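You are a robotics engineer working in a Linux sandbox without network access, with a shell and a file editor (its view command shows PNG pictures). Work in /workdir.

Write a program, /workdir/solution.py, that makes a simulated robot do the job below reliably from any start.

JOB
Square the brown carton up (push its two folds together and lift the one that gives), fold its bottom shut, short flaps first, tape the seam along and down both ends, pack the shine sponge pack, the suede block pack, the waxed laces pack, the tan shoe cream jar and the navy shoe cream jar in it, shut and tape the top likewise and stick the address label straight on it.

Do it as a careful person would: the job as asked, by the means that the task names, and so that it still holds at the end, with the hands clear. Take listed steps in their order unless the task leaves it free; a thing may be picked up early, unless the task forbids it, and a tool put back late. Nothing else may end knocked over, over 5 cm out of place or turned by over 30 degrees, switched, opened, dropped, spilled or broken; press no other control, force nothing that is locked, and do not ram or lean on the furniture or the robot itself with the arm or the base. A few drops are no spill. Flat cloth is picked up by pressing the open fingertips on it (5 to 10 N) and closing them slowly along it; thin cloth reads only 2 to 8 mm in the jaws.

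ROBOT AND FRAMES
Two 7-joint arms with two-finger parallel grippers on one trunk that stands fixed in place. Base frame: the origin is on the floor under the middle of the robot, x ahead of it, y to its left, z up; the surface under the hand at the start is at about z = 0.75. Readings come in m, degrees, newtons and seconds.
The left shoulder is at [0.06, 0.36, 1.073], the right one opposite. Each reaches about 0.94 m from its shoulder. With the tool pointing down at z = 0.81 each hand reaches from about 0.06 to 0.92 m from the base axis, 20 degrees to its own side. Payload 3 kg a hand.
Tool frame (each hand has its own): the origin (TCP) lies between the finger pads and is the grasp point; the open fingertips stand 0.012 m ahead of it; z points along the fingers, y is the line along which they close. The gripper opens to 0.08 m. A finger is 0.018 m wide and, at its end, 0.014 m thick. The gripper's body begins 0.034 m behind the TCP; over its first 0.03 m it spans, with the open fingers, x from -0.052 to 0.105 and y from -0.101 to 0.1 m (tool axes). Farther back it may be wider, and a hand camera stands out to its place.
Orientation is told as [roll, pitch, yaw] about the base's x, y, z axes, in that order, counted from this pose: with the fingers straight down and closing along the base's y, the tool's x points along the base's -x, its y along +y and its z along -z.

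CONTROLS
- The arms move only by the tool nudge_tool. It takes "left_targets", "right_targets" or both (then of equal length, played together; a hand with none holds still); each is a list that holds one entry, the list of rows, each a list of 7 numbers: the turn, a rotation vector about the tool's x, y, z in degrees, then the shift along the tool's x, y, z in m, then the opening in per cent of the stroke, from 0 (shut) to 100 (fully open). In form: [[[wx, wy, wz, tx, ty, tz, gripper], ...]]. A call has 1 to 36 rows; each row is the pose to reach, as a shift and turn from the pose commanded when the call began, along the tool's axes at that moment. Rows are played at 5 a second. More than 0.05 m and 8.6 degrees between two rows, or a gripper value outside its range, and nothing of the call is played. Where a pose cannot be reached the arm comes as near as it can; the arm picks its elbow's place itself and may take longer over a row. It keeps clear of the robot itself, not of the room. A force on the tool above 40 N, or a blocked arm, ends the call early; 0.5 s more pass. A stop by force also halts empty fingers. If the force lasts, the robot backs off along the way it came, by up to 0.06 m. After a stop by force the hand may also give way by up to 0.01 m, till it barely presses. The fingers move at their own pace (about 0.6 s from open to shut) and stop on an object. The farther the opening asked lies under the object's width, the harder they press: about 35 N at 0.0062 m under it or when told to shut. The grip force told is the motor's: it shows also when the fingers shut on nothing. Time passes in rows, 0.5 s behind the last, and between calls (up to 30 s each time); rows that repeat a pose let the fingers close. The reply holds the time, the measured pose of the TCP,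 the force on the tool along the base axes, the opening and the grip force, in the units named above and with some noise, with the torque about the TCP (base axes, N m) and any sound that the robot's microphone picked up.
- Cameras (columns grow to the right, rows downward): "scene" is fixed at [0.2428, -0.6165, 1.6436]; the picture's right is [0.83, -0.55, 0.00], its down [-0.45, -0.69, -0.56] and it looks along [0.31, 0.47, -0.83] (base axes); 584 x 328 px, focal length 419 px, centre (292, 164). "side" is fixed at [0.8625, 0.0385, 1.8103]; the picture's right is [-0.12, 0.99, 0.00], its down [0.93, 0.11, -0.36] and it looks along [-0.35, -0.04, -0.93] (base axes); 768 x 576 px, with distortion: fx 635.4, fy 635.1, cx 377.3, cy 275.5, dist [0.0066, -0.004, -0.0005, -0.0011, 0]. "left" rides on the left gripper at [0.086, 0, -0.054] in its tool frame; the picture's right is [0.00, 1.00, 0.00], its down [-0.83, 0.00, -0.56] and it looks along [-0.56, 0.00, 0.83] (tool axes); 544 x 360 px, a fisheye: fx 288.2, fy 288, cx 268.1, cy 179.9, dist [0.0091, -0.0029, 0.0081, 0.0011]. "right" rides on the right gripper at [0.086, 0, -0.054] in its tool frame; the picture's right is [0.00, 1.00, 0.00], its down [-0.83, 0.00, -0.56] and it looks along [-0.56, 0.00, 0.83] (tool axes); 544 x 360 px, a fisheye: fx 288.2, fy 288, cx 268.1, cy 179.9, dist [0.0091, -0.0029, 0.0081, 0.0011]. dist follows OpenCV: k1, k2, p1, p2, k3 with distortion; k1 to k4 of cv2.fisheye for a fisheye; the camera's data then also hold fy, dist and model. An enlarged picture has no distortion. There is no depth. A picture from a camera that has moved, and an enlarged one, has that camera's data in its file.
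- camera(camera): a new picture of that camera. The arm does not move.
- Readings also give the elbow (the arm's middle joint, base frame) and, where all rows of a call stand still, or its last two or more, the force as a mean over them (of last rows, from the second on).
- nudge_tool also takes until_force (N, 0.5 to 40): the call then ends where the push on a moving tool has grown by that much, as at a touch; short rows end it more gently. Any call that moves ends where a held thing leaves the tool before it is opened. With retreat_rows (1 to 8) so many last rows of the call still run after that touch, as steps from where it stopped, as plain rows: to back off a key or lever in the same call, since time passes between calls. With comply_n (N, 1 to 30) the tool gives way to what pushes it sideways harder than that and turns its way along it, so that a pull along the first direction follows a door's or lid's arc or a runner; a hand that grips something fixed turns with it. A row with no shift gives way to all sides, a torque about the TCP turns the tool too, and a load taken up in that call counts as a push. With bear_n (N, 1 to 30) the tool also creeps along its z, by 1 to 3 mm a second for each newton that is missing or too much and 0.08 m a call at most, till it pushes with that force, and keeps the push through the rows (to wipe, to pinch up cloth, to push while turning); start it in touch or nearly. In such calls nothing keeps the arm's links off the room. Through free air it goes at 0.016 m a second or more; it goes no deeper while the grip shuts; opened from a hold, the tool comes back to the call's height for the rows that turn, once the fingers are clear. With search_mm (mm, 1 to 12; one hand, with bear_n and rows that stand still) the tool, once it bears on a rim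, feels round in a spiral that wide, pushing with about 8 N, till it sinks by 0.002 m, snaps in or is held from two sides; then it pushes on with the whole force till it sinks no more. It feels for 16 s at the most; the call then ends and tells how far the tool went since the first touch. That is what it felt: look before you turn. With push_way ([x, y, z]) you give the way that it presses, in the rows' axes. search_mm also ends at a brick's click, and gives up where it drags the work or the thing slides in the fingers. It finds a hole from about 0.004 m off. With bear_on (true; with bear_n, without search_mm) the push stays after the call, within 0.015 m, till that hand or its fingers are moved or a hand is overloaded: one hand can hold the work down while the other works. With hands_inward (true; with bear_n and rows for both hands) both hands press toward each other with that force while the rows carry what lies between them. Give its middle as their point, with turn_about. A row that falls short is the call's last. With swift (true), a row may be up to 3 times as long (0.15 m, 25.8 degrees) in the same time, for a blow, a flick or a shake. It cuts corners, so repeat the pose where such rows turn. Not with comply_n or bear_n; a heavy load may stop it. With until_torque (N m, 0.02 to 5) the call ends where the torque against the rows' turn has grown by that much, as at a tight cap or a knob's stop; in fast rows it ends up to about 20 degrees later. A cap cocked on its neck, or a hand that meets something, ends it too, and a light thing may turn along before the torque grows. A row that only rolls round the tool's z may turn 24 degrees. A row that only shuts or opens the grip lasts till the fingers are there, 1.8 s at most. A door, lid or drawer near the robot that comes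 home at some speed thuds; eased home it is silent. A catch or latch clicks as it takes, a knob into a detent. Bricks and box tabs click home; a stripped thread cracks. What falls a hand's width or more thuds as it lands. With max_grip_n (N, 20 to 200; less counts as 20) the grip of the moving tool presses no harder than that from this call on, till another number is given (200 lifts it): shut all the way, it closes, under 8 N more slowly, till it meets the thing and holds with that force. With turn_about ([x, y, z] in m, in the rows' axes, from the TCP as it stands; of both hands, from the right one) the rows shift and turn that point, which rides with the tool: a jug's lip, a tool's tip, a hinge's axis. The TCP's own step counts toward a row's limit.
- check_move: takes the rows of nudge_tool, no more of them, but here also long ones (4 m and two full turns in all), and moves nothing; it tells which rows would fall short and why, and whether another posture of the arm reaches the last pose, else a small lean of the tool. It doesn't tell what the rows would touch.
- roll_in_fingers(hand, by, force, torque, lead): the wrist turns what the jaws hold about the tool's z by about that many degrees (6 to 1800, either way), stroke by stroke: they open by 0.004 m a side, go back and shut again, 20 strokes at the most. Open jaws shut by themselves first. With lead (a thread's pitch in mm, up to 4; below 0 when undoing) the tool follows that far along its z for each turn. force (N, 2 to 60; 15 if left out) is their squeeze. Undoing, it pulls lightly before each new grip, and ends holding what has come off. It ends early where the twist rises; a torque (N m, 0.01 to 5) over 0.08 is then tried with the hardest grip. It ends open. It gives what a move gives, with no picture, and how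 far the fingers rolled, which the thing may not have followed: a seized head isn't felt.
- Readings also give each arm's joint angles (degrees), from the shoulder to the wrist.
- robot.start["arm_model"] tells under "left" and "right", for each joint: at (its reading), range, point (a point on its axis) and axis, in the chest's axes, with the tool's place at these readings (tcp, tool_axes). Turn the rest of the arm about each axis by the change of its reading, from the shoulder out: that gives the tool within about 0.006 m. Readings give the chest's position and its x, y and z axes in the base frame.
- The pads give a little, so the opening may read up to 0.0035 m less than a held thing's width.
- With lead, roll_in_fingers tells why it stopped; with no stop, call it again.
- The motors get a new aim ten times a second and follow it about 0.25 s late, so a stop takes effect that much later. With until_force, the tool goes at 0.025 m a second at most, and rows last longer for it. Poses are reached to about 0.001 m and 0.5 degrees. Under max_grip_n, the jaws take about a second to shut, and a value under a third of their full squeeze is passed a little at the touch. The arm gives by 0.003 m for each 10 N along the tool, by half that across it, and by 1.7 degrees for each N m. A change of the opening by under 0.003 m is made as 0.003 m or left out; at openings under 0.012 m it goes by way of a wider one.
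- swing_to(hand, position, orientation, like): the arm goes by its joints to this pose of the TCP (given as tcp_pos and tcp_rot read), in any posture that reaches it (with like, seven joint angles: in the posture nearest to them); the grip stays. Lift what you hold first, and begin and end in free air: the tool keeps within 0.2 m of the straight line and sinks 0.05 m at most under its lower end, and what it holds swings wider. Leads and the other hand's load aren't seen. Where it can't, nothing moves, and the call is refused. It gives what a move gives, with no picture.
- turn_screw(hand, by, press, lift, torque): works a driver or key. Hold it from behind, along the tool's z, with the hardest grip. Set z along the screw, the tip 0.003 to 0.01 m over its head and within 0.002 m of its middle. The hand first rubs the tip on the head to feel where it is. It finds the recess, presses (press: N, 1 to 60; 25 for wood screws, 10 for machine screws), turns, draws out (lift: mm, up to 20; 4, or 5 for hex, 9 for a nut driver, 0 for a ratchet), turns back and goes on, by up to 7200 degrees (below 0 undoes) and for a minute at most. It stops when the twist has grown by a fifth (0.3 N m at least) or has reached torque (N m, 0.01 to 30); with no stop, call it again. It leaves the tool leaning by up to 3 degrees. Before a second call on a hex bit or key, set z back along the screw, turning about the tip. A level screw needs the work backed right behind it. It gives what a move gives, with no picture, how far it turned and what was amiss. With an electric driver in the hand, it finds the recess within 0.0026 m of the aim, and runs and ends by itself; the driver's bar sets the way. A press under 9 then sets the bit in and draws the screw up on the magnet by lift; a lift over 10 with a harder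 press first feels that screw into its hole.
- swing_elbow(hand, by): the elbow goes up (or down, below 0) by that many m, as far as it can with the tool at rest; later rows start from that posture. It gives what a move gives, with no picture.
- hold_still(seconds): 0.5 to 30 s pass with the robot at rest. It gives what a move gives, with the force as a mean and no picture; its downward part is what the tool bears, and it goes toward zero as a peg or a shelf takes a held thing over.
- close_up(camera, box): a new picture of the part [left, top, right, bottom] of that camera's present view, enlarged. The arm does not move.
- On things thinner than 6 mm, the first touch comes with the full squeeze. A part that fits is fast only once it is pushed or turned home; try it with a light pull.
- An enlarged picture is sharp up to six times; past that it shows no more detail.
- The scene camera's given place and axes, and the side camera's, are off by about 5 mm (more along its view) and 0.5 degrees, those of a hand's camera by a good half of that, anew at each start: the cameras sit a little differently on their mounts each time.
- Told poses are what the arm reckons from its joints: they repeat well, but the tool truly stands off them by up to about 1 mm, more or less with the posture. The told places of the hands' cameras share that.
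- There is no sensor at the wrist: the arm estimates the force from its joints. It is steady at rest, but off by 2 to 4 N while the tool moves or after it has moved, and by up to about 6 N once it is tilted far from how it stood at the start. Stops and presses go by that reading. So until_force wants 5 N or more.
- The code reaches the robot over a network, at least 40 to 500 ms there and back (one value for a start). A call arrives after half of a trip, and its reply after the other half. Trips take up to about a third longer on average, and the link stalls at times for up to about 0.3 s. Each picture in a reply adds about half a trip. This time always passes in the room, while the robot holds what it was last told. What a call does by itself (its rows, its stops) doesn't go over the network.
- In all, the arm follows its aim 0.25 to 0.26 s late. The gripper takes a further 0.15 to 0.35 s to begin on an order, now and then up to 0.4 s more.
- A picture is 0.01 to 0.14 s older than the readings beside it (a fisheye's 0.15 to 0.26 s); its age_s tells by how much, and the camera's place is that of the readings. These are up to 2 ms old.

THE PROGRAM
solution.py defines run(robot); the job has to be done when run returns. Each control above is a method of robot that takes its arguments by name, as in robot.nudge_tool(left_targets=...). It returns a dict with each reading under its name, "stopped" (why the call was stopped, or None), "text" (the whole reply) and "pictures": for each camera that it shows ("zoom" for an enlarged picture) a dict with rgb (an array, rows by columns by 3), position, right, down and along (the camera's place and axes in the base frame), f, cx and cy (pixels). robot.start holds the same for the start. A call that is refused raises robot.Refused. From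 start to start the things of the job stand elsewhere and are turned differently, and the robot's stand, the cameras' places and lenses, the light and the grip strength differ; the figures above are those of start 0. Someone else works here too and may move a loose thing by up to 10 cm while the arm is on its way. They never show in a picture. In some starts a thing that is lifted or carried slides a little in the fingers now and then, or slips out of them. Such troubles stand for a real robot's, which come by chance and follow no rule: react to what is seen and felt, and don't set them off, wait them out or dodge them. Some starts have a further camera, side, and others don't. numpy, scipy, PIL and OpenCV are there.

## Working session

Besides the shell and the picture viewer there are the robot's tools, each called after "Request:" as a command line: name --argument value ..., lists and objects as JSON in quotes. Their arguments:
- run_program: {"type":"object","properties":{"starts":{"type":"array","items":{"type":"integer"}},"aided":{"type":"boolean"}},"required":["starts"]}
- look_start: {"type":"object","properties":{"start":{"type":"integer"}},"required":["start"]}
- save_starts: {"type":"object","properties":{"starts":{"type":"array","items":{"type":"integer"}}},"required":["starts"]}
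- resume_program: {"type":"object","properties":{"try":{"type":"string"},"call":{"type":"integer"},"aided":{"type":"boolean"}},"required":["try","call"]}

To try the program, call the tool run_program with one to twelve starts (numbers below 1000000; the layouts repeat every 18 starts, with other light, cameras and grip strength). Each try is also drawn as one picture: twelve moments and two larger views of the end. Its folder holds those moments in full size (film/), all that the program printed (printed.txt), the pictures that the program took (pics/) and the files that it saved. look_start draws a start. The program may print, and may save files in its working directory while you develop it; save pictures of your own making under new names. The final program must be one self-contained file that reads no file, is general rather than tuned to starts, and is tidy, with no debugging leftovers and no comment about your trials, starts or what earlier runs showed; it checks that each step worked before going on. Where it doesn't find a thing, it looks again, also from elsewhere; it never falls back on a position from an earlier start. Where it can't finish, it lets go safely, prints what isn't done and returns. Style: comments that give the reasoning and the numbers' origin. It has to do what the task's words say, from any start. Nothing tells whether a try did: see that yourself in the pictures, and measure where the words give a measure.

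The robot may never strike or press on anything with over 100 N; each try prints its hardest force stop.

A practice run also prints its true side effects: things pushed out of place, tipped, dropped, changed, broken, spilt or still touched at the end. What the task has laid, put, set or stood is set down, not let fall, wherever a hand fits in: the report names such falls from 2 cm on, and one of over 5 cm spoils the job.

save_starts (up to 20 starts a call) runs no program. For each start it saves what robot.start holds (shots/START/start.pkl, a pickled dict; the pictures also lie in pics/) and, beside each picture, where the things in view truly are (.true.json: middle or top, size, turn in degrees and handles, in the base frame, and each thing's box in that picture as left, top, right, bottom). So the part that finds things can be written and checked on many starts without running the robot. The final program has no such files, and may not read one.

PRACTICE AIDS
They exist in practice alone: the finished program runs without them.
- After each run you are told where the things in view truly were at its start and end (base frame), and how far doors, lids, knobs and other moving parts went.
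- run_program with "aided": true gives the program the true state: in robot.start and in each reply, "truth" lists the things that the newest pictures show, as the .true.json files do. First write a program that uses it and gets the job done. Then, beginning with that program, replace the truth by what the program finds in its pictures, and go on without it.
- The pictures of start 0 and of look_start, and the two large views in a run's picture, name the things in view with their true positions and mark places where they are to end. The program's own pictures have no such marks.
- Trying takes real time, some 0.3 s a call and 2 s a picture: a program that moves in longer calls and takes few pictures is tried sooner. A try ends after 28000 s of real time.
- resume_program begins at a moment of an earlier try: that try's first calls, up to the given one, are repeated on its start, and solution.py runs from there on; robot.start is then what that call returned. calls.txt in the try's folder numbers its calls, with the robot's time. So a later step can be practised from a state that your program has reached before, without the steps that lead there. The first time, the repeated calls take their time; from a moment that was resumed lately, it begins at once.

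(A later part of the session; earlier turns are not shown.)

```bash
cd /workdir; cat src/a_core.py
```

```text
"""Make up a carton, pack the order in it, tape it shut and label it.

The flat carton is opened on its side, stood on its head, squared, shut and taped. Then it is turned
over, packed, shut, taped and labelled. All things are found with the two hand cameras. The robot
looks before each step, once more from just above the work, and again afterwards; a step that did
not take is repeated from what is seen then.
"""
import itertools
import math
import time
from functools import partial
from typing import NamedTuple

import cv2
import numpy as np
from scipy import optimize
from scipy.spatial.transform import Rotation


# ---------------------------------------------------------------------------------------------
# Small geometry helpers (metres and degrees, base frame)
# ---------------------------------------------------------------------------------------------

def V(*values):
    return np.array(values, float)


X, Y, Z = np.eye(3)
DOWN = np.diag([-1.0, 1.0, -1.0])       # tool axes at roll = pitch = yaw = 0


def sind(a):
    return math.sin(math.radians(a))


def cosd(a):
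    return math.cos(math.radians(a))


def norm(v):
    return float(np.linalg.norm(v))


def unit(v):
    return np.asarray(v, float) / np.linalg.norm(v)


def ramp(v, lo, hi):
    """0 below lo, 1 above hi, linear between."""
    return min(1.0, max(0.0, (v - lo) / (hi - lo)))


def wrap(a, period=360.0):
    return (a + period / 2) % period - period / 2


def heading(yaw):
    return V(cosd(yaw), sind(yaw), 0)


def at(p, z):
    """The point above or below p at height z."""
    return V(p[0], p[1], z)


def rot(axis, deg):
    return Rotation.from_rotvec(unit(axis) * math.radians(deg)).as_matrix()


def angle_between(A, B):
    return math.degrees(Rotation.from_matrix(A.T @ B).magnitude())


def hand(fingers, camera):
    """Tool axes with the fingers along `fingers` and the camera's side (tool x) toward `camera`."""
    z = unit(fingers)
    x = unit(camera - z * (camera @ z))
    return np.column_stack([x, np.cross(z, x), z])


def leaning(toward, deg):
    """Direction of the fingers when the wrist leans by deg from upright toward `toward`."""
    return -toward * sind(deg) - Z * cosd(deg)


# ---------------------------------------------------------------------------------------------
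# The arms
# ---------------------------------------------------------------------------------------------

HANDS = ('left', 'right')
SIDE = {'left': 1, 'right': -1}
SHOULDER = {h: V(0.06, 0.36 * SIDE[h], 1.073) for h in HANDS}
# Link vectors as they follow from robot.start['arm_model']; the left arm reads joints 1, 3, 5, 7 mirrored.
UPPER_ARM, FOREARM, WRIST_TO_TCP = V(0.0825, 0, 0.316), V(-0.0825, 0, 0.384), V(-0.088, 0, 0.2071)
JOINT_SIGN = {'left': V(-1, 1, -1, 1, -1, 1, -1), 'right': np.ones(7)}
JOINT_RANGE = V((-164, 164), (-99, 99), (-164, 164), (6, 174), (-164, 164), (-33, 179), (-209, 119))
TIP = 0.012             # fingertips ahead of the TCP
FINGER_HALF = 0.009     # half a finger's width (tool x)
FINGER_THICK = 0.014    # a finger's thickness at its end (tool y)
PER_CENT = 0.0008       # of the gripper's stroke
PARK = {h: V(0.55, 0.42 * SIDE[h], 1.13) for h in HANDS}    # out to its side, over everything


def Ry(a):
    return V((math.cos(a), 0, math.sin(a)), (0, 1, 0), (-math.sin(a), 0, math.cos(a)))


def Rz(a):
    return V((math.cos(a), -math.sin(a), 0), (math.sin(a), math.cos(a), 0), (0, 0, 1))


def postures(h, p, R, swivel):
    """The joint angles that reach a pose with the elbow at this swivel (0 is elbow up, 90 is out
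    to its side). For each angle of joint 7 the wrist and the elbow follow in closed form; the
    angles sought are those at which the axes of joints 5 and 6 come out square to each other."""
    a, b = norm(UPPER_ARM), norm(FOREARM)
    bend = [math.atan2(v[0], v[2]) for v in (UPPER_ARM, FOREARM)]

    def links(q7):
        R6 = R @ Rz(-q7)
        reach = p - R6 @ WRIST_TO_TCP - SHOULDER[h]
        far = norm(reach)
        if not 0.15 < far < a + b - 0.002:
            return None
        along = reach / far
        up = unit(Z - along * along[2])
        out = up * cosd(swivel) - SIDE[h] * np.cross(along, up) * sind(swivel)
        rise = math.acos((a * a + far * far - b * b) / (2 * a * far))
        upper, axis = along * math.cos(rise) + out * math.sin(rise), np.cross(out, along)
        R3 = np.column_stack([np.cross(axis, upper), axis, upper]) @ Ry(-bend[0])
        q4 = math.acos((far * far - a * a - b * b) / (2 * a * b)) + bend[0] - bend[1]
        return R3, q4, (R3 @ Ry(q4)).T @ R6

    grid = np.radians(np.arange(-210.0, 211.0, 4.0))
    skew = [found and found[2][2, 1] for found in map(links, grid)]
    for i in range(len(grid) - 1):
        if skew[i] is None or skew[i + 1] is None or skew[i] * skew[i + 1] > 0:
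            continue
        q7 = grid[i] + (grid[i + 1] - grid[i]) * skew[i] / (skew[i] - skew[i + 1])
        R3, q4, W = links(q7)
        for s in (1, -1):
            q = [math.atan2(s * R3[1, 2], s * R3[0, 2]), s * math.acos(np.clip(R3[2, 2], -1, 1)),
                 math.atan2(s * R3[2, 1], -s * R3[2, 0]), q4, math.atan2(-W[0, 1], W[1, 1]),
                 math.atan2(-W[2, 0], W[2, 2]), q7]
            q = np.degrees(q) * JOINT_SIGN[h]
            if np.all(q > JOINT_RANGE[:, 0] + 4) and np.all(q < JOINT_RANGE[:, 1] - 4) and abs(q[0]) < 140:
                yield q


def reaches(h, p, R, swivel):
    return any(True for _ in postures(h, p, R, swivel))


class Failed(Exception):
    """A step did not work; the text says why."""


class Moved(Failed):
    """A thing is no longer where it was seen."""


class Dropped(Failed):
    """A thing has slipped out of the jaws."""


class Blocked(Failed):
    """The fingers have come down on something."""


class Rig:
    """Keeps the pose last commanded for each hand and turns base-frame poses into rows."""

    def __init__(self, robot):
        self.robot = robot
        self.last = robot.start
        self.p, self.R, self.g = {}, {}, {}
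        for h in HANDS:
            self.sync(h)
            self.g[h] = min(100.0, self.width(h) / PER_CENT)

    def pos(self, h):
        return V(*self.last[h + '_tcp_pos'])

    def axes(self, h):
        return Rotation.from_euler('xyz', self.last[h + '_tcp_rot'], degrees=True).as_matrix() @ DOWN

    def force(self, h):
        return V(*self.last[h + '_ft_force'])

    def torque(self, h):
        return V(*self.last[h + '_torque'])

    def width(self, h):
        return self.last[h + '_grip_width']

    def sync(self, h):
        self.p[h], self.R[h] = self.pos(h), self.axes(h)

    def wait(self, seconds):
        self.last = self.robot.hold_still(seconds=seconds)

    def play(self, paths, **options):
        """One nudge_tool call. Returns why it stopped, which only a guarded move may."""
        rows = {h + '_targets': [[[float(v) for v in np.r_[
            np.degrees(Rotation.from_matrix(self.R[h].T @ R).as_rotvec()), self.R[h].T @ (p - self.p[h]), g]]
            for p, R, g in path]] for h, path in paths.items()}
        self.last = self.robot.nudge_tool(**rows, **options)
        stopped = self.last['stopped']
        short = False
        for h, path in paths.items():
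            self.p[h], self.R[h], self.g[h] = path[-1]
            # A loaded arm gives way (0.003 m per 10 N, 1.7 degrees per N m); more than that is a miss.
            miss = norm(self.pos(h) - self.p[h]) - 0.0004 * norm(self.force(h))
            turn_miss = angle_between(self.axes(h), self.R[h]) - 2 * norm(self.torque(h))
            if stopped or 'bear_n' in options:
                self.sync(h)
            elif miss > 0.005 or turn_miss > 3:
                self.sync(h)
                short = short or miss > 0.015 or turn_miss > 6
        if stopped and 'left the tool' in stopped:
            raise Dropped('a thing slipped out of the jaws')
        if short or (stopped and 'until_force' not in options):
            raise Failed(f'a move did not get through ({stopped or "it fell short"})')
        return stopped

    def go(self, left=None, right=None, step=0.04, turn=7.0, hold=0, **options):
        """Move one hand or both in step through waypoints (position, axes, opening); None keeps a
        part. step and turn are the most that one row (0.2 s) may do; hold repeats the last row."""
        ways = {h: w if isinstance(w, list) else [w] for h, w in zip(HANDS, (left, right)) if w is not None}
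        now = {h: (self.p[h], self.R[h], self.g[h]) for h in ways}
        paths = {h: [] for h in ways}
        for i in range(max(len(w) for w in ways.values())):
            goal, spin, count = {}, {}, 1
            for h, way in ways.items():
                given = tuple(way[min(i, len(way) - 1)]) + (None,) * 3
                goal[h] = tuple(old if new is None else new for old, new in zip(now[h], given))
                spin[h] = Rotation.from_matrix(now[h][1].T @ goal[h][1]).as_rotvec()
                count = max(count, math.ceil(norm(goal[h][0] - now[h][0]) / step - 1e-6),
                            math.ceil(math.degrees(norm(spin[h])) / turn - 1e-6))
            for h in ways:
                for k in np.arange(1, count + 1) / count:
                    paths[h].append((now[h][0] + (goal[h][0] - now[h][0]) * k,
                                     now[h][1] @ Rotation.from_rotvec(spin[h] * k).as_matrix(), goal[h][2]))
            now = goal
        for path in paths.values():
            path += path[-1:] * hold
        for first in range(0, len(path), 36):
            stopped = self.play({h: rows[first:first + 36] for h, rows in paths.items()}, **options)
            if stopped:
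                return stopped
        return None

    def follow(self, steps, **options):
        """As go, through a list of {hand: waypoint}."""
        return self.go(**{h: [step[h] for step in steps] for h in steps[0]}, **options)

    def swing(self, h, p, R, swivel, detour=True):
        """Go by the joints, in free air, into the posture with this swivel and the wrist bent the
        usual way: the moves that follow then stay clear of the joints' ends and of a straight wrist."""
        found = [(abs(off) + 2 * max(0, 15 - q[5]) + max(0, 10 - q[1]), q)
                 for off in (0, -8, 8, -16, 16, -30, 30, -45) for q in postures(h, p, R, swivel + off)]
        if not found:
            raise Failed('a pose is out of reach')
        like = min(found, key=lambda f: f[0])[1]
        rpy = Rotation.from_matrix(R @ DOWN.T).as_euler('xyz', degrees=True)
        try:
            self.last = self.robot.swing_to(hand=h, position=p.tolist(), orientation=rpy.tolist(), like=like.tolist())
        except self.robot.Refused as why:
            if not detour:
                raise Failed(f'a swing was refused ({why})') from why
            self.swing(h, PARK[h] + Z * 0.1, DOWN, 50, False)
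            return self.swing(h, p, R, swivel, False)
        self.p[h], self.R[h] = p, R
        if self.last['stopped'] or norm(self.pos(h) - p) > 0.01:
            self.sync(h)
            raise Failed('a swing did not get through')

    def elbow(self, h, joint2):
        """With the tool at rest, raise or lower the elbow till joint 2 reads about this (90 is level)."""
        by = UPPER_ARM[2] * (cosd(joint2) - cosd(abs(self.last[h + '_joint angles'][1])))
        if abs(by) > 0.012:
            self.last = self.robot.swing_elbow(hand=h, by=by)

    def swing_both(self, poses, swivel):
        for h in HANDS:
            self.swing(h, *poses[h][:2], swivel)

    def park(self, h):
        if norm(self.p[h] - PARK[h]) > 0.01:
            self.swing(h, PARK[h], DOWN, 55)

    def reach(self, h, p, R=None):
        """The last bit of the way to a thing, guarded. 10 N is well over the force reading's error."""
        if self.go(**{h: (p, R)}, step=0.01, until_force=10):
            raise Blocked('the fingers met something on their way')

    def holds(self, h, width):
        """The pads give by up to 0.0035 m, but shut on nothing the jaws read under 0.001."""
        return max(0.0015, width - 0.005) < self.width(h) < width + 0.004

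    def expect(self, h, width, what):
        if not self.holds(h, width):
            raise Dropped(f'{what} is not in the jaws')

    def set_down(self, *hands):
        """Lower whatever hangs in these hands till it stands."""
        drop = min(self.p[h][2] for h in hands) - TABLE - 0.04
        self.go(**{h: (self.p[h] - Z * drop,) for h in hands}, step=0.005, until_force=8)

    def release(self):
        self.go(**{h: (None, None, min(100, (self.width(h) + 0.02) / PER_CENT)) for h in HANDS}, hold=3)

    def rise(self, h):
        """Back out along the fingers, then up over the highest flap."""
        back = self.p[h] - self.R[h][:, 2] * 0.05
        if self.p[h][2] < 1.015:
            self.go(**{h: [(back,), (at(back, max(back[2], 1.05)),)]}, step=0.02)
```

```bash
cd /workdir; cat src/c_moves.py | head -420
```

```text
# ---------------------------------------------------------------------------------------------
# From the flat to a square tube that stands on its head
# ---------------------------------------------------------------------------------------------

def slide_flat(rig, eyes, flat, to):
    """Press the shut fingertips of both hands on the flat and drag it to `to`, square to the robot."""
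    lean = 15 * ramp(flat.c[0], 0.62, 0.72)         # far out, the wrists lean back to reach
    low = TABLE + 0.014 + TIP + FINGER_THICK * sind(lean)

    def poses(c, yaw, z):
        w, u = box_axes(yaw)
        return {h: (at(c + w * 0.08 + u * along, z), hand(leaning(-w, lean), SIDE[h] * u), 0)
                for h, along in zip(HANDS, (0.045, -0.17))}

    rig.swing_both(poses(flat.c, flat.yaw, TABLE + 0.2), 50)
    rig.go(**poses(flat.c, flat.yaw, low + 0.05), hold=2)
    eyes.confirm(flat, *HANDS)
    rig.go(**poses(flat.c, flat.yaw, low + 0.001), step=0.015)
    rig.go(left=(), right=(), hold=8, bear_n=8)
    rig.go(**{h: (at(p, rig.p[h][2]), R) for h, (p, R, _) in poses(to, 0, low).items()}, step=0.008, turn=2, bear_n=8)
    rig.go(**{h: (rig.p[h] + Z * 0.12,) for h in HANDS})


def open_flat(rig, eyes, flat, x_end):
    """The left fingertips stand against the left fold and the right ones push the right fold, which
    gives: it rises on an arc whose radius is the short wall (0.17 m), and they lift it along that."""
    x, y_fold = flat.c[0], flat.c[1] + 0.12
    R = {h: hand(-Z, SIDE[h] * Y) for h in HANDS}

    def poses(skew, x, squeeze, under, shift):
        """squeeze: how far the right tips aim into the fold; under: how far they lie below it;
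        shift: how far the carton has come to the right."""
        # The left wall rises toward the left hand, which leans away from it and steps up off the table.
        tip = V(x, y_fold + 0.006 - shift, TABLE + 0.002 + 0.009 * ramp(skew, 50, 62))
        leant = rot(X, -8 * ramp(skew, 48, 58) - 12 * ramp(skew, 62, 74)) @ R['left']
        corner = at(tip, TABLE + CARD)
        if skew > 40:       # then the wall rests on the fingertip or on the gripper's back
            wall = Y * sind(skew) + Z * cosd(skew)
            gap = max((corner + wall * CARD - q) @ wall for q in (tip, tip + leant @ V(-0.043, 0, -0.052)))
            corner -= Y * gap / sind(skew)
        else:
            corner -= Y * CARD * skew / 40
        fold = corner - Y * (0.24 + 0.17 * cosd(skew) + CARD * sind(skew)) + Z * (0.17 * sind(skew) - CARD * cosd(skew))
        push = fold + Y * (squeeze - under * math.tan(math.radians(max(0, skew - 90)))) - Z * under
        push[2] = max(push[2], TABLE + 0.0095 + (0.002 * (skew - 2) if skew < 6 else 0))
        edge = V(-FINGER_HALF, 0, TIP)
        return {'left': (tip - leant @ edge, leant), 'right': (push - R['right'] @ edge, R['right'])}

    # 0.006 m outside the folds; the right tips stay over the edge of the board beside them.
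    beside = {'left': V(x, y_fold + FINGER_HALF + 0.006, TABLE + 0.002 + TIP),
              'right': V(x, y_fold - FLAT_LEN - FINGER_HALF - 0.006, TABLE + 0.0095 + TIP)}
    rig.swing_both({h: (beside[h] + Z * 0.2, R[h]) for h in HANDS}, 55)
    rig.go(**{h: (beside[h] + Z * 0.05, R[h], 60) for h in HANDS}, hold=1)
    eyes.confirm(flat, *HANDS)
    rig.go(**{h: (beside[h],) for h in HANDS}, step=0.015)
    rig.go(right=(beside['right'] + Y * 0.012,), step=0.004)
    # First by friction alone, just so far that the fold stays ajar.
    rig.go(**poses(2, x, 0.0127, 0.002, 0), step=0.002, hold=1)
    rig.follow([poses(a, x, 0.0127 * (1 - ramp(a, 10, 55)), 0.002, 0) for a in np.r_[2.7:6:0.7, 6:30:1.6, 30:54:2]])
    rig.wait(2)
    rig.follow([poses(a, x, 0, 0.002, 0) for a in np.arange(50, 13, -4)])
    # Then with the tips under the fold, past square, and held there so that the creases set. On the
    # way the tube comes to the right, for the left hand's lean, and out to where it will be picked up.
    rig.go(right=[(beside['right'] + Z * 0.025,), (beside['right'] + Z * 0.002,)], step=0.01)
    rig.follow([poses(a, x + (x_end - x) * ramp(a, 60, 95), 0.01 * ramp(a, 7, 12) * (1 - ramp(a, 12, 55)),
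                      0.014 + 0.008 * ramp(a, 70, 90), min(0.11, 0.17 * (1 - cosd(a))) * ramp(a, 30, 45))
                for a in np.r_[8:16:1, 16:40:2, 40:106.1:1.5]])
    rig.wait(6)
    rig.follow([poses(a, x_end, 0, 0.022, 0.11) for a in np.arange(106, 44, -3)])
    rig.go(left=[(rig.p['left'] + Z * 0.02,), (rig.p['left'] + V(0, 0.02, 0.25),)],
           right=[(rig.p['right'] + V(0, -0.01, 0.03),), (rig.p['right'] + V(0, -0.02, 0.15),)])


def stand_up(rig, eyes, tube, to):
    """With level fingers, pinch the upper long flap at the near end, which is the carton's bottom.
    Lift the tube, let it come to hang and stand it under `to`."""
    skew = tube.rest[0]
    edge = at(tube.c - tube.w * TUBE_LEN / 2 + tube.u * (0.055 - 0.17 * cosd(skew)), TABLE + 0.006 + 0.17 * sind(skew))
    grip = edge + tube.w * 0.027
    level = hand(heading(-15 * ramp(-edge[1], 0.1, 0.22)), -Y)      # near its own shoulder the arm needs a slant
    hanging, R = rot(Y, 90) @ level, rot(Z, tube.yaw) @ level
    rig.park('left')
    rig.swing('right', at(grip + tube.w * 0.08, 1.08), hanging, 40)
    eyes.confirm(tube, 'right')
    rig.go(right=[(grip - tube.w * 0.04 + Z * 0.1, R, 70), (grip - tube.w * 0.052,)])
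    rig.go(right=(grip,), step=0.02)
    rig.go(right=(grip, R, 0), hold=3)
    rig.expect('right', CARD, 'the flap')
    try:
        rig.go(right=(grip + Z * 0.1,), step=0.015, hold=2)
        rig.go(right=(at(to, TABLE + 0.31), rot(Y, 100) @ level), turn=4, hold=3)     # 10 degrees more for the flap's bend
        rig.go(right=(at(to, TABLE + TUBE_LEN - 0.027), hanging), step=0.008, hold=3)
    except Dropped:
        raise
    except Failed:
        rig.set_down('right')
        raise
    rig.go(right=[(None, None, 40)] * 4 + [(rig.p['right'] + Z * 0.12,)], step=0.02)


def flap_grips(c, yaw, skew, z, opening=None):
    """Both hands upright over the middles of the short flaps."""
    w, u = box_axes(yaw)
    return {h: (at(c, z) + SIDE[h] * u * HALF_U, hand(-Z, u * cosd(skew) - w * sind(skew)), opening) for h in HANDS}


def carry_open(rig, eyes, box, to, to_yaw, square_at=None):
    """Pinch both short flaps and slide the carton to its place. With square_at, a place with room
    around it, shear it there first: from 48 degrees past square, its creases spring back to square."""
    c, yaw, skew, z = box.c, box.yaw, box.rest[0], box.top + 0.058
    rig.swing_both(flap_grips(c, yaw, skew, z + 0.12), 45)
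    rig.go(**flap_grips(c, yaw, skew, z + 0.06, 50), hold=1)
    eyes.confirm(box, *HANDS)
    rig.go(**flap_grips(c, yaw, skew, z), step=0.02)
    rig.go(**flap_grips(c, yaw, skew, z, 0), hold=3)
    for h in HANDS:
        rig.expect(h, CARD, 'a short flap')
    lifted = z + 0.002          # takes the weight off, so that it slides without leaning
    if square_at is not None:
        past = 138 if skew < 90 else 90 - 2 * (skew - 90)
        rig.follow([flap_grips(c + (square_at - c) * ramp(k, 0, 0.4), yaw * (1 - k), skew + (past - skew) * k, lifted)
                    for k in np.linspace(0, 1, 22)[1:]])
        rig.wait(5)
        rig.follow([flap_grips(square_at, 0, a, lifted) for a in np.linspace(past, 90, 11)[1:]])
        c, yaw = square_at, 0
    rig.follow([flap_grips(c + (to - c) * k, yaw + (to_yaw - yaw) * k, 90, lifted) for k in np.linspace(0, 1, 15)]
               + [flap_grips(to, to_yaw, 90, z)])
    rig.follow([flap_grips(to, to_yaw, 90, z, 50)] * 3 + [flap_grips(to, to_yaw, 90, z + 0.1)], step=0.02)


# ---------------------------------------------------------------------------------------------
# Flaps. Both hands work opposite each other, so that the light carton does not slide away.
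# ---------------------------------------------------------------------------------------------

def fold_short(rig, eyes, box):
    """The inner finger of each open hand pushes a short flap in and then under level, and holds it
    there till the crease has set so far that it comes back to level only."""
    crease = box.top - 0.0065
    R = {'left': hand(-Z, box.w), 'right': hand(leaning(-box.w, 16 * ramp(box.c[0], 0.6, 0.66)), -box.w)}

    def poses(inset, up):
        """Of that finger's tip from the crease; its back is 0.054 m from the TCP."""
        return {h: (at(box.c + SIDE[h] * box.u * (HALF_U - inset + 0.054), crease + up) - R[h][:, 2] * TIP, R[h], 100) for h in HANDS}

    def along(way, **options):
        rig.follow([poses(*point) for point in way], **options)

    rig.swing_both(poses(-0.02, 0.14), 45)
    along([(-0.02, 0.11)], hold=2)
    eyes.confirm(box, *HANDS)
    along([(-0.02, 0.05)], step=0.02)       # any lower, and the gripper's body would land on the flap
    along([(-0.004, 0.05), (0.012, 0.048), (0.026, 0.036), (0.036, 0.018), (0.038, 0.0)], step=0.004)
    # This part ends early if a flap meets a good, which is to be spared.
    along([(0.038, -0.024), (0.036, -0.028), (0.032, -0.031)], step=0.003, until_force=12)
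    rig.wait(5)
    along([(0.038, -0.02), (0.038, 0.04)], step=0.008)
    along([(0.0, 0.13)])


def on_long_flap(box, side, angle, out, lean, inside=False):
    """An open hand with its fingertips on the far (+1) or near (-1) flap, `out` from the crease,
    while that is turned in by `angle`."""
    outward = side * box.w
    R = hand(leaning(outward, lean), outward)
    along = Z * cosd(angle) - outward * sind(angle)
    face = (outward * cosd(angle) + Z * sind(angle)) * (-1 if inside else 1)
    touch = at(box.c + outward * HALF_W, box.top - CARD / 2) + along * out + face * CARD / 2
    lead = R @ V(FINGER_HALF if inside else -FINGER_HALF, 0, TIP)
    if (angle < -lean) != inside:       # the flap's free edge meets the side of the fingers
        return touch + (along + R[:, 2]) * (FLAP - out) - lead, R, 100
    corner = min((R @ V(k * FINGER_HALF, 0, TIP) for k in (-1, 1)), key=lambda v: v @ face)
    return touch - lead + face * ((lead - corner) @ face), R, 100


def fold_long(rig, eyes, box):
    """Push both long flaps level and hold them. They spring back half way, which is enough for taping."""
    start, lean = -15, {'left': 0, 'right': 30}
    splay = max(0, start - box.rest[1] + 3)         # the near flap may hang outward; it then catches up

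    def poses(angle, off=0.0, up=0.0):
        found = {}
        for h, a in (('left', angle), ('right', angle - splay * (1 - ramp(angle, start, 45)))):
            # The tips creep toward the crease, and the hands are staggered, so that they pass each other.
            p, R, opening = on_long_flap(box, SIDE[h], a, 0.064 - 0.004 * ramp(a, -30, 0) - 0.014 * ramp(a, 30, 80), lean[h])
            found[h] = p + Z * up + SIDE[h] * (box.u * 0.035 + box.w * off), R, opening
        return found

    rig.swing_both(poses(start, 0.035, 0.13), 45)
    eyes.confirm(box, *HANDS)
    rig.go(**poses(start, 0.035), step=0.02)
    rig.go(**poses(start), step=0.007)
    rig.follow([poses(angle) for angle in np.linspace(start, 90, 27)])
    rig.wait(4)
    rig.go(**{h: (rig.p[h] + SIDE[h] * box.w * 0.03 + Z * 0.1,) for h in HANDS}, step=0.01)


def splay_near_flap(rig, eyes, box):
    """The gripper's body only gets deep enough into the carton with the near flap bent out of its way.
    The right hand holds the carton by a short flap meanwhile."""
    def pushing(angle, up=0.0):
        p, R, opening = on_long_flap(box, -1, angle, 0.058, 28, inside=True)
        return p + Z * up + box.u * (0.05 + 0.05 * ramp(up, 0.06, 0.13)), R, opening

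    grip, R, _ = flap_grips(box.c + box.w * 0.03, box.yaw, 90, box.top + 0.06)['right']
    rig.swing('right', grip + Z * 0.12, R, 45)
    rig.swing('left', *pushing(0, 0.13)[:2], 60)
    rig.go(right=(grip + Z * 0.06, R, 50), hold=1)
    eyes.confirm(box, 'right')
    rig.go(right=(grip,), step=0.02)
    rig.go(right=(grip, R, 0), hold=3)
    rig.expect('right', CARD, 'a short flap')
    rig.go(left=[pushing(10, 0.06), pushing(10)], step=0.02)
    rig.go(left=[pushing(angle) for angle in range(5, -86, -5)])
    rig.wait(3)
    rig.go(left=[pushing(-60), pushing(-35), pushing(-25, 0.06), pushing(-60, 0.17)], step=0.02)
    rig.go(right=[(grip, R, 50)] * 3 + [(grip + Z * 0.12,)], step=0.02)


# ---------------------------------------------------------------------------------------------
# The shut carton is too wide for the jaws, so it is clamped between the fingertips of both hands
# ---------------------------------------------------------------------------------------------

def carry_shut(rig, eyes, box, to):
    """Slide it to `to` and turn it square to the robot."""
    def poses(c, yaw, gap, up):
        u = box_axes(yaw)[1]
        out = HALF_U + CARD / 2 + FINGER_HALF + gap
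        return {h: (at(c + SIDE[h] * u * out, box.top + up), hand(-Z, SIDE[h] * u), 100) for h in HANDS}

    c, yaw, clamp = box.c, box.yaw, -0.002          # about 7 N
    rig.swing_both(poses(c, yaw, 0.015, 0.13), 50)
    eyes.confirm(box, *HANDS)
    rig.follow([poses(c, yaw, 0.015, 0.05), poses(c, yaw, 0.015, -0.022)], step=0.02)
    rig.go(**poses(c, yaw, clamp, -0.022), step=0.004, hold=1)
    rig.follow([poses(c + (to - c) * k, yaw * (1 - k), clamp, -0.018) for k in np.linspace(0, 1, 20)] + [poses(to, 0, clamp, -0.022)])
    rig.follow([poses(to, 0, 0.02, -0.022), poses(to, 0, 0.03, 0.12)], step=0.015)


def turn_over(rig, eyes, box):
    """Clamp the end walls, lift the carton and roll both wrists half a turn about its long axis."""
    def poses(roll, tilt, z, gap):
        """tilt: of the fingers from level; z: where they touch."""
        found = {}
        for h in HANDS:
            camera, inward = rot(box.u, roll) @ -Z, -SIDE[h] * box.u
            R = hand(inward * cosd(tilt) + camera * sind(tilt), camera)
            touch = at(box.c, z) - inward * (HALF_U + CARD / 2 + gap + FINGER_HALF * abs(sind(tilt)))
            found[h] = touch - R[:, 2] * TIP, R, 100
        return found

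    # 0.09 m from the taped face is near its middle of mass. At `high` its corners (0.13 m out) clear
    # the table and the wrists clear the things beside it; lower down the wrists have to stay raised.
    before, after, high = box.top - 0.09, TABLE + 0.09, 0.96
    clamp = -0.007          # about 11 N, so that it does not pivot on the fingertips
    stages = np.linspace(0, 1, 8)[1:]
    rig.swing_both(poses(0, 47, before + 0.16, 0.03), 40)
    eyes.confirm(box, *HANDS)
    rig.follow([poses(0, 47, before + 0.03, 0.02), poses(0, 47, before, 0.012)], step=0.02)
    rig.go(**poses(0, 47, before, clamp), step=0.004, hold=1)
    try:
        rig.go(**poses(0, 47, before + 0.04, clamp), step=0.01)
        rig.follow([poses(0, 47 - 37 * k, before + 0.04 + (high - before - 0.04) * k, clamp) for k in stages])
        rig.follow([poses(roll, 10 * cosd(roll), high, clamp) for roll in range(6, 181, 6)])
        rig.follow([poses(180, -10 - 16 * k, high + (after + 0.02 - high) * k, clamp) for k in stages])
        rig.go(**poses(180, -26, after, clamp), step=0.004, hold=1)
    except Failed:
        rig.set_down(*HANDS)
        raise
    rig.follow([poses(180, -26, after + 0.002, 0.012), poses(180, -26, after + 0.06, 0.03),
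                poses(180, -60, after + 0.2, 0.08)], step=0.02)


# ---------------------------------------------------------------------------------------------
# The tape gun
# ---------------------------------------------------------------------------------------------

HANDLE, ROLLER = 0.022, 0.014           # the handle's width and the roller's radius
# The handle is held 0.042 m ahead of its middle, as near to the heavy roll as the hand gets, with
# the fingers slanting by 27 degrees so that the camera clears the roll. In the axes of the gun as it
# lies (ahead, left, up), these are the TCP from the roller's middle and the tool's axes.
GUN_GRIP, GUN_HAND = V(-0.191, 0.031, 0), hand(X * sind(27) - Z * cosd(27), X)


def shift_gun(rig, eyes, gun, by):
    """Slide the gun to its left, held lightly by the top of its handle with an upright hand."""
    grip, R = at(gun.c + gun.w * 0.042, 0.809), hand(-Z, -gun.w)
    rig.swing('right', grip + Z * 0.2, R, 50)
    rig.go(right=(grip + Z * 0.08, R, 55), hold=1)
    eyes.confirm(gun, 'right')
    rig.reach('right', grip)
    rig.go(right=(grip, R, 0), hold=3)
    rig.expect('right', HANDLE, 'the tape gun')
    rig.go(right=(grip + gun.u * by,), step=0.007)
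    rig.go(right=[(None, None, 45)] * 3 + [(grip + gun.u * by + Z * 0.2,)])


def gun_grip(c, yaw):
    """The tool's pose at the handle of a gun that lies at c."""
    return at(c + heading(yaw) * 0.042, 0.791), rot(Z, yaw) @ GUN_HAND


def take_gun(rig, eyes, gun):
    p, R = gun_grip(gun.c, gun.yaw)
    rig.swing('right', p + Z * 0.2, R, 76)      # elbow out: the posture from which all of the seam is reached
    rig.go(right=(p + Z * 0.07, R, 45), hold=1)
    gun = eyes.confirm(gun, 'right')
    rig.reach('right', *gun_grip(gun.c, gun.yaw))
    rig.go(right=(None, None, 0), hold=4)
    rig.expect('right', HANDLE, 'the tape gun')


def gun_slip(view, then, p, R):
    """How far the gun has slid along its handle and tipped about the jaws between two pictures. The
    first was taken with the tool at p, R; the camera rides with the tool, so the second is fitted
    as if it were taken from there too."""
    lying = R @ GUN_HAND.T

    def shape(slide, tip):
        return [p + (solid - V(0.042 - slide, 0, 0.791)) @ (lying @ rot(Y, tip)).T for solid in gun_reds(0, 0, 0)]

    views = then, View(dict(then.picture, rgb=view.picture['rgb']), then.lens, then.hiding)
    before, after = (Finder([v], 'red', shape).refine((0, 0), (0.005, 4)) for v in views)
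    return after - before


def gun_pose(box, slip, along, up, lean):
    """The tool's pose for the roller's middle over the seam, allowing for the gun's slip in the jaws.
    The gun points down and travels toward +u, with its handle leaning that way by `lean`."""
    ahead, side = leaning(box.u, lean), np.cross(Z, box.u)
    axes = np.column_stack([ahead, np.cross(side, ahead), side])
    return at(box.c + box.u * along, box.top + up) + axes @ (GUN_GRIP - X * slip[0]), axes @ rot(Y, -slip[1]) @ GUN_HAND


def run_tape(rig, eyes, box, slip):
    """Roll the tape on: up the right end wall, along the seam and down the left end wall, where the
    gun's steep lean brings the blade to cut it. The left hand holds the flaps down ahead of the roller."""
    end, ROUND, TAIL = HALF_U + CARD / 2, 0.003, 0.06       # ROUND: the radius of the carton's edges
    roller = partial(gun_pose, box, slip)

    def pressed(along, up, facing, lean):
        """The roller pressed on with 8 N where the card faces so many degrees from up toward the travel.
        The arm gives 0.0003 m per N, and the gun 0.0013 more across the line from the jaws to the roller."""
        normal, travel = box.u * sind(facing) + Z * cosd(facing), box.u * cosd(facing) - Z * sind(facing)
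        force = 8 * (normal - 0.25 * travel)
        along, up = V(along, up) + V(sind(facing), cosd(facing)) * (ROLLER + ROUND)
        p, R = roller(along, up, lean)
        soft = unit(np.cross(box.w, at(box.c + box.u * along, box.top + up) - normal * ROUND - p))
        return p - 0.0003 * force - 0.0013 * soft * (soft @ force), R

    # The open left hand comes down astride the seam, one finger on each flap.
    hold, R = at(box.c + box.u * 0.07, box.top), hand(leaning(box.u, 25), box.u)
    rig.swing('left', hold + Z * 0.18 + box.u * 0.03, R, 45)
    rig.go(left=(hold + Z * 0.09, R, 100), hold=1)
    eyes.confirm(box, 'left')
    rig.go(left=(hold + Z * 0.022,), step=0.008)
    rig.go(left=(hold + Z * 0.008,), step=0.002, hold=2)
    # The elbow is kept level throughout; left alone it would drift till a joint runs out.
    rig.elbow('right', 88)
    rig.go(right=roller(-end - ROLLER - 0.015, -TAIL, -10), step=0.02)
    rig.go(right=pressed(ROUND - end, -TAIL, -90, -10), step=0.004, hold=2)
    rig.go(right=pressed(ROUND - end, -ROUND, -90, -10), step=0.004)
    rig.go(right=[pressed(ROUND - end, -ROUND, facing, 5 + facing / 6) for facing in range(-80, 1, 10)])
    rig.elbow('right', 86)
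    rig.go(right=pressed(-0.03, -ROUND, 0, 5), step=0.005)
    rig.elbow('right', 86)
    # The tape holds the flaps now. The left hand makes way, and holds the carton by its far edge.
    rig.go(left=(hold + Z * 0.06 + box.u * 0.01,), step=0.015)
    hold, R = at(box.c + box.w * 0.074, box.top), hand(leaning(box.w, 25), box.w)
    rig.go(left=[(hold + Z * 0.08 + box.u * 0.06 + box.w * 0.03, R), (hold + Z * 0.03,)])
    rig.go(left=(hold + Z * 0.008,), step=0.004, hold=2)
    rig.go(right=[pressed(along, -ROUND, 0, 5 + 35 * ramp(along, -0.03, end)) for along in np.linspace(-0.025, end - ROUND, 30)])
    rig.go(right=[roller(end + 0.013, 0.013, 44), roller(end + 0.021, 0.002, 50),
                  roller(end + 0.021, -0.014, 54)], step=0.005, turn=3)
    rig.go(right=roller(end + ROLLER - 0.011, -0.013, 54), step=0.003, hold=1)
    rig.go(right=roller(end + ROLLER - 0.011, -0.056, 54), step=0.004, hold=1)
    rig.go(right=[roller(end + ROLLER + 0.02, -0.056, 54), roller(end + ROLLER + 0.02, 0.04, 40)], step=0.02)
    rig.go(left=[(hold + Z * 0.04 + box.w * 0.02,), (hold + V(0, 0.12, 0.07),)])
    rig.park('left')
    rig.go(right=roller(-0.03, 0.06, 5))
    rig.elbow('right', 86)


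def tape(rig, eyes, gun, box, home):
    """Fetch the gun, tape the seam and lay the gun down at `home`, also if the taping fails."""
    def lay_back():
        p, R = gun_grip(*home)
        rig.go(right=[ready, (at(p, 1.08), R)])
        rig.elbow('right', 70)
        rig.go(right=(p + Z * 0.04,))
        rig.go(right=(p + Z * 0.001,), step=0.005, hold=1, until_force=10)
        rig.go(right=[(None, None, 45)] * 3 + [(p + Z * 0.2,)])

    take_gun(rig, eyes, gun)
    taken, at_rest = (rig.p['right'], rig.R['right']), eyes.view('right')
    ready = gun_pose(box, (0, 0), -HALF_U - 0.06, 0.03, -10)
    try:
        rig.go(right=(taken[0] + Z * 0.04,), step=0.01)
        rig.go(right=[(at(taken[0], 1.08),), ready], hold=1)
        rig.expect('right', HANDLE, 'the tape gun')
        slip = gun_slip(eyes.view('right'), at_rest, *taken)
        if abs(slip[0]) > 0.015 or abs(slip[1]) > 10:       # more would take the wrist out of its range
            raise Failed('the tape gun has slipped in the jaws')
        run_tape(rig, eyes, box, slip)
    except Dropped:
        raise
    except Failed:
        rig.rise('left')
        rig.park('left')
        rig.go(right=(rig.p['right'] + Z * 0.1,), step=0.02)
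        lay_back()
        raise
    lay_back()


# ---------------------------------------------------------------------------------------------
# The goods and the label
# ---------------------------------------------------------------------------------------------
```

```bash
cd /workdir; sed -n 420,570p src/c_moves.py
```

```text
CARRY_Z = 1.02          # the TCP's height with a good that passes over the flaps
SPARE = 0.014           # how much wider than a good the jaws open; it is seen to within 0.003 m


class Hold(NamedTuple):
    """How a good sits in the jaws. Its place is (its middle, the way the camera points, its foot's height)."""
    kind: Kind
    shift: float        # of the fingers from its middle, toward the camera
    depth: float        # of the fingertips under its top

    def pose(self, c, camera_yaw, foot):
        """The hand is placed, and for a jar leant, so that its back clears the carton's wall."""
        lean, ahead = (7, 0.003) if self.kind.jar else (0, 0.005)
        toward = heading(camera_yaw)
        p = at(c + toward * (ahead + self.shift), foot + self.kind.size[2] + TIP - self.depth)
        return p, hand(leaning(toward, lean), toward)

    def on_end(self):
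        return self.kind.size[2] > self.kind.size[0]

    def check(self, rig):
        rig.expect('left', self.kind.size[1], self.kind.name)


def holds(thing):
    """The ways to hold a good, best first: by the middle, 0.016 m down a pack or 0.01 m down a lid;
    then those for a tight spot. The fingertips stay over the board, also if the good lies beside it."""
    kind = thing.kind
    usual = min(0.01 if kind.most else 0.016, thing.rest[0] + kind.size[2] - BOARD_TOP - 0.003)
    end = kind.size[0] / 2 - 0.011
    shifts = [0] if kind.jar else [0, end / 2, -end / 2, end, -end]
    return [Hold(kind, shift, depth) for shift in shifts for depth in (usual, min(usual, 0.008))]


def take_good(rig, eyes, thing, hold, camera_yaw):
    """Returns the place where it was taken."""
    p, R = hold.pose(thing.c, camera_yaw, thing.rest[0])
    rig.park('right')
    rig.swing('left', at(p, CARRY_Z), R, 50)
    rig.go(left=(p + Z * 0.06, R, (hold.kind.size[1] + SPARE) / PER_CENT), hold=1)
    now = eyes.confirm(thing, 'left')
    place = now.c, camera_yaw + now.yaw - thing.yaw, thing.rest[0]
    rig.reach('left', *hold.pose(*place))
    rig.go(left=(None, None, 0), hold=5, max_grip_n=20)
    hold.check(rig)
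    return place


def carry_good(rig, hold, start, end):
    """Up, and over to above another place. The turn has a stop half way, to keep to the wrist's range."""
    way = [hold.pose(*[a + (b - a) * k for a, b in zip(start, end)]) for k in (0, 0.5, 1)]
    if rig.p['left'][2] < CARRY_Z - 0.05:
        rig.go(left=(rig.p['left'] + Z * 0.05,), step=0.015)
    rig.go(left=[(at(p, CARRY_Z), R) for p, R in way])
    hold.check(rig)


def lower_good(rig, hold, place, clear, aside=0 * Z):
    """Come down fast till the foot is at `clear`, then by touch, and let go. Up to the last 0.01 m
    the hand keeps `aside` of the place."""
    p, R = hold.pose(*place)
    rig.go(left=(p + aside + Z * (clear - place[2]), R), step=0.02)
    rig.go(left=[(p + aside + Z * 0.011,), (p + Z * 0.003,), (p,)], step=0.004, hold=1, until_force=10)
    hold.check(rig)
    rig.go(left=(None, None, (hold.kind.size[1] + SPARE) / PER_CENT), hold=3)
    if hold.on_end():           # one finger tips it onto its face
        rig.go(left=[(None, None, 100)] * 3 + [(rig.p['left'] + R[:, 1] * 0.06,)], step=0.008)
    rig.go(left=(rig.p['left'] + Z * 0.05,), step=0.015)
    rig.go(left=(at(rig.p['left'], CARRY_Z), None, 100), hold=1, max_grip_n=200)


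def pack(rig, eyes, thing, hold, camera_yaw, box, across, foot):
    """Set a good down in the carton, `across` from its middle and with its foot at that height. The
    gripper's body nearly fills the carton: it enters with its jaws along the carton, and with its
    camera toward the wall that the good is farther from."""
    start = take_good(rig, eyes, thing, hold, camera_yaw)
    place = box.c + box.w * across, box.yaw + 180 * (across > 0), foot
    aside = -box.w * 0.006          # clear of the far wall, or of the packs' pile
    entry = place[0] + aside, *place[1:]
    carry_good(rig, hold, start, entry)
    try:
        length, width, height = hold.kind.size
        held = slab(*entry[0][:2], box.yaw, (length + 0.02, width + 0.012), CARRY_Z + 0.01, height + 0.02)
        eyes.confirm(box, 'left', held=[held])
        lower_good(rig, hold, place, FLOOR + 0.08, aside)       # over all that can be in there yet
    except Dropped:
        raise
    except Failed:          # back to where it stood
        carry_good(rig, hold, entry, start)
        lower_good(rig, hold, start, start[2] + 0.03)
        raise


def label_hand(ahead, pitch):
    """One pad over the other, on a plane that slopes down along `ahead` by `pitch`."""
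    return hand(ahead * cosd(pitch) - Z * sind(pitch), np.cross(ahead, Z))


def take_label(rig, eyes, label):
    """The label's near end sticks out of the feeder. Pinch 0.018 m of it and peel it off upward."""
    def pinch():
        R = label_hand(label.w, 40)         # any flatter, and the gripper's body would touch the board
        return at(label.c - label.w * (LABEL_SIZE[0] / 2 - 0.018), LABEL_Z) - R[:, 2] * TIP, R

    over = pinch()[0] + label.w * 0.05 + Z * 0.17, label_hand(label.w, 52)
    rig.swing('right', *over, 70)
    label = eyes.confirm(label, 'right')
    p, R = pinch()
    rig.go(right=[(p - label.w * 0.03 + Z * 0.05, R, 35), (p - label.w * 0.025,)])
    rig.go(right=(p,), step=0.01)
    p = p + Z * 0.013                       # the lower finger bends the end up into the jaws' slope
    rig.go(right=(p, R, 18), step=0.004)
    rig.go(right=(p, R, 0), hold=4)
    rig.go(right=(p + Z * 0.06,), step=0.005)
    rig.go(right=(over[0] + Z * 0.013, over[1]), step=0.02, hold=1)
    if Finder([eyes.view('right')], 'white', label.kind.shape).quality(label.pose) > 0.3:
        raise Failed('the label is still on the feeder')


def lay_label(rig, eyes, box, middle):
    """The label hangs from the jaws. Let its free end catch on the lid, draw the rest down after it
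    along the carton, which keeps it straight, and slip the lower finger out from under it."""
    ahead = -box.u

    def pose(back, up, pitch):
        """Of the fingertips from where the free end is to lie."""
        R = label_hand(ahead, pitch)
        return at(middle + ahead * (0.06 - back), box.top + up) - R[:, 2] * TIP, R

    rig.swing('right', *pose(0.065, 0.2, 45), 55)
    p, R = pose(0.065, 0.1, 40)
    rig.go(right=(p, R), step=0.025, turn=5, hold=1)
    eyes.confirm(box, 'right', held=[block(p + R[:, 2] * 0.06 - Z * 0.01, R[:, 0] * 0.045, R[:, 2] * 0.06, Z * 0.02)])
    rig.go(right=[pose(0.068, 0.072, 40), pose(0.078, 0.05, 44), pose(0.086, 0.032, 54), pose(0.09, 0.02, 64)], step=0.004)
    rig.go(right=(None, None, 20), hold=4)
    rig.go(right=(rig.p['right'] - ahead * 0.025 + Z * 0.004,), step=0.004)
    rig.go(right=(rig.p['right'] + Z * 0.06,), step=0.01)


def press_label(rig, label, box):
    """Press it on in the middle and at both ends; 0.003 m of overtravel give about 12 N."""
    R = hand(-Z, -box.u)
    rig.swing('right', at(label.c, box.top + 0.15), R, 50)
    for along in (0, 0.038, -0.038):
        p = at(label.c + box.u * along, box.top + TIP)
        rig.go(right=(p + Z * 0.012, R, 25), step=0.03)
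        rig.go(right=(p - Z * 0.003,), step=0.004, hold=3)
        rig.go(right=(p + Z * 0.012,), step=0.01)
    rig.go(right=(p + Z * 0.12,))
```

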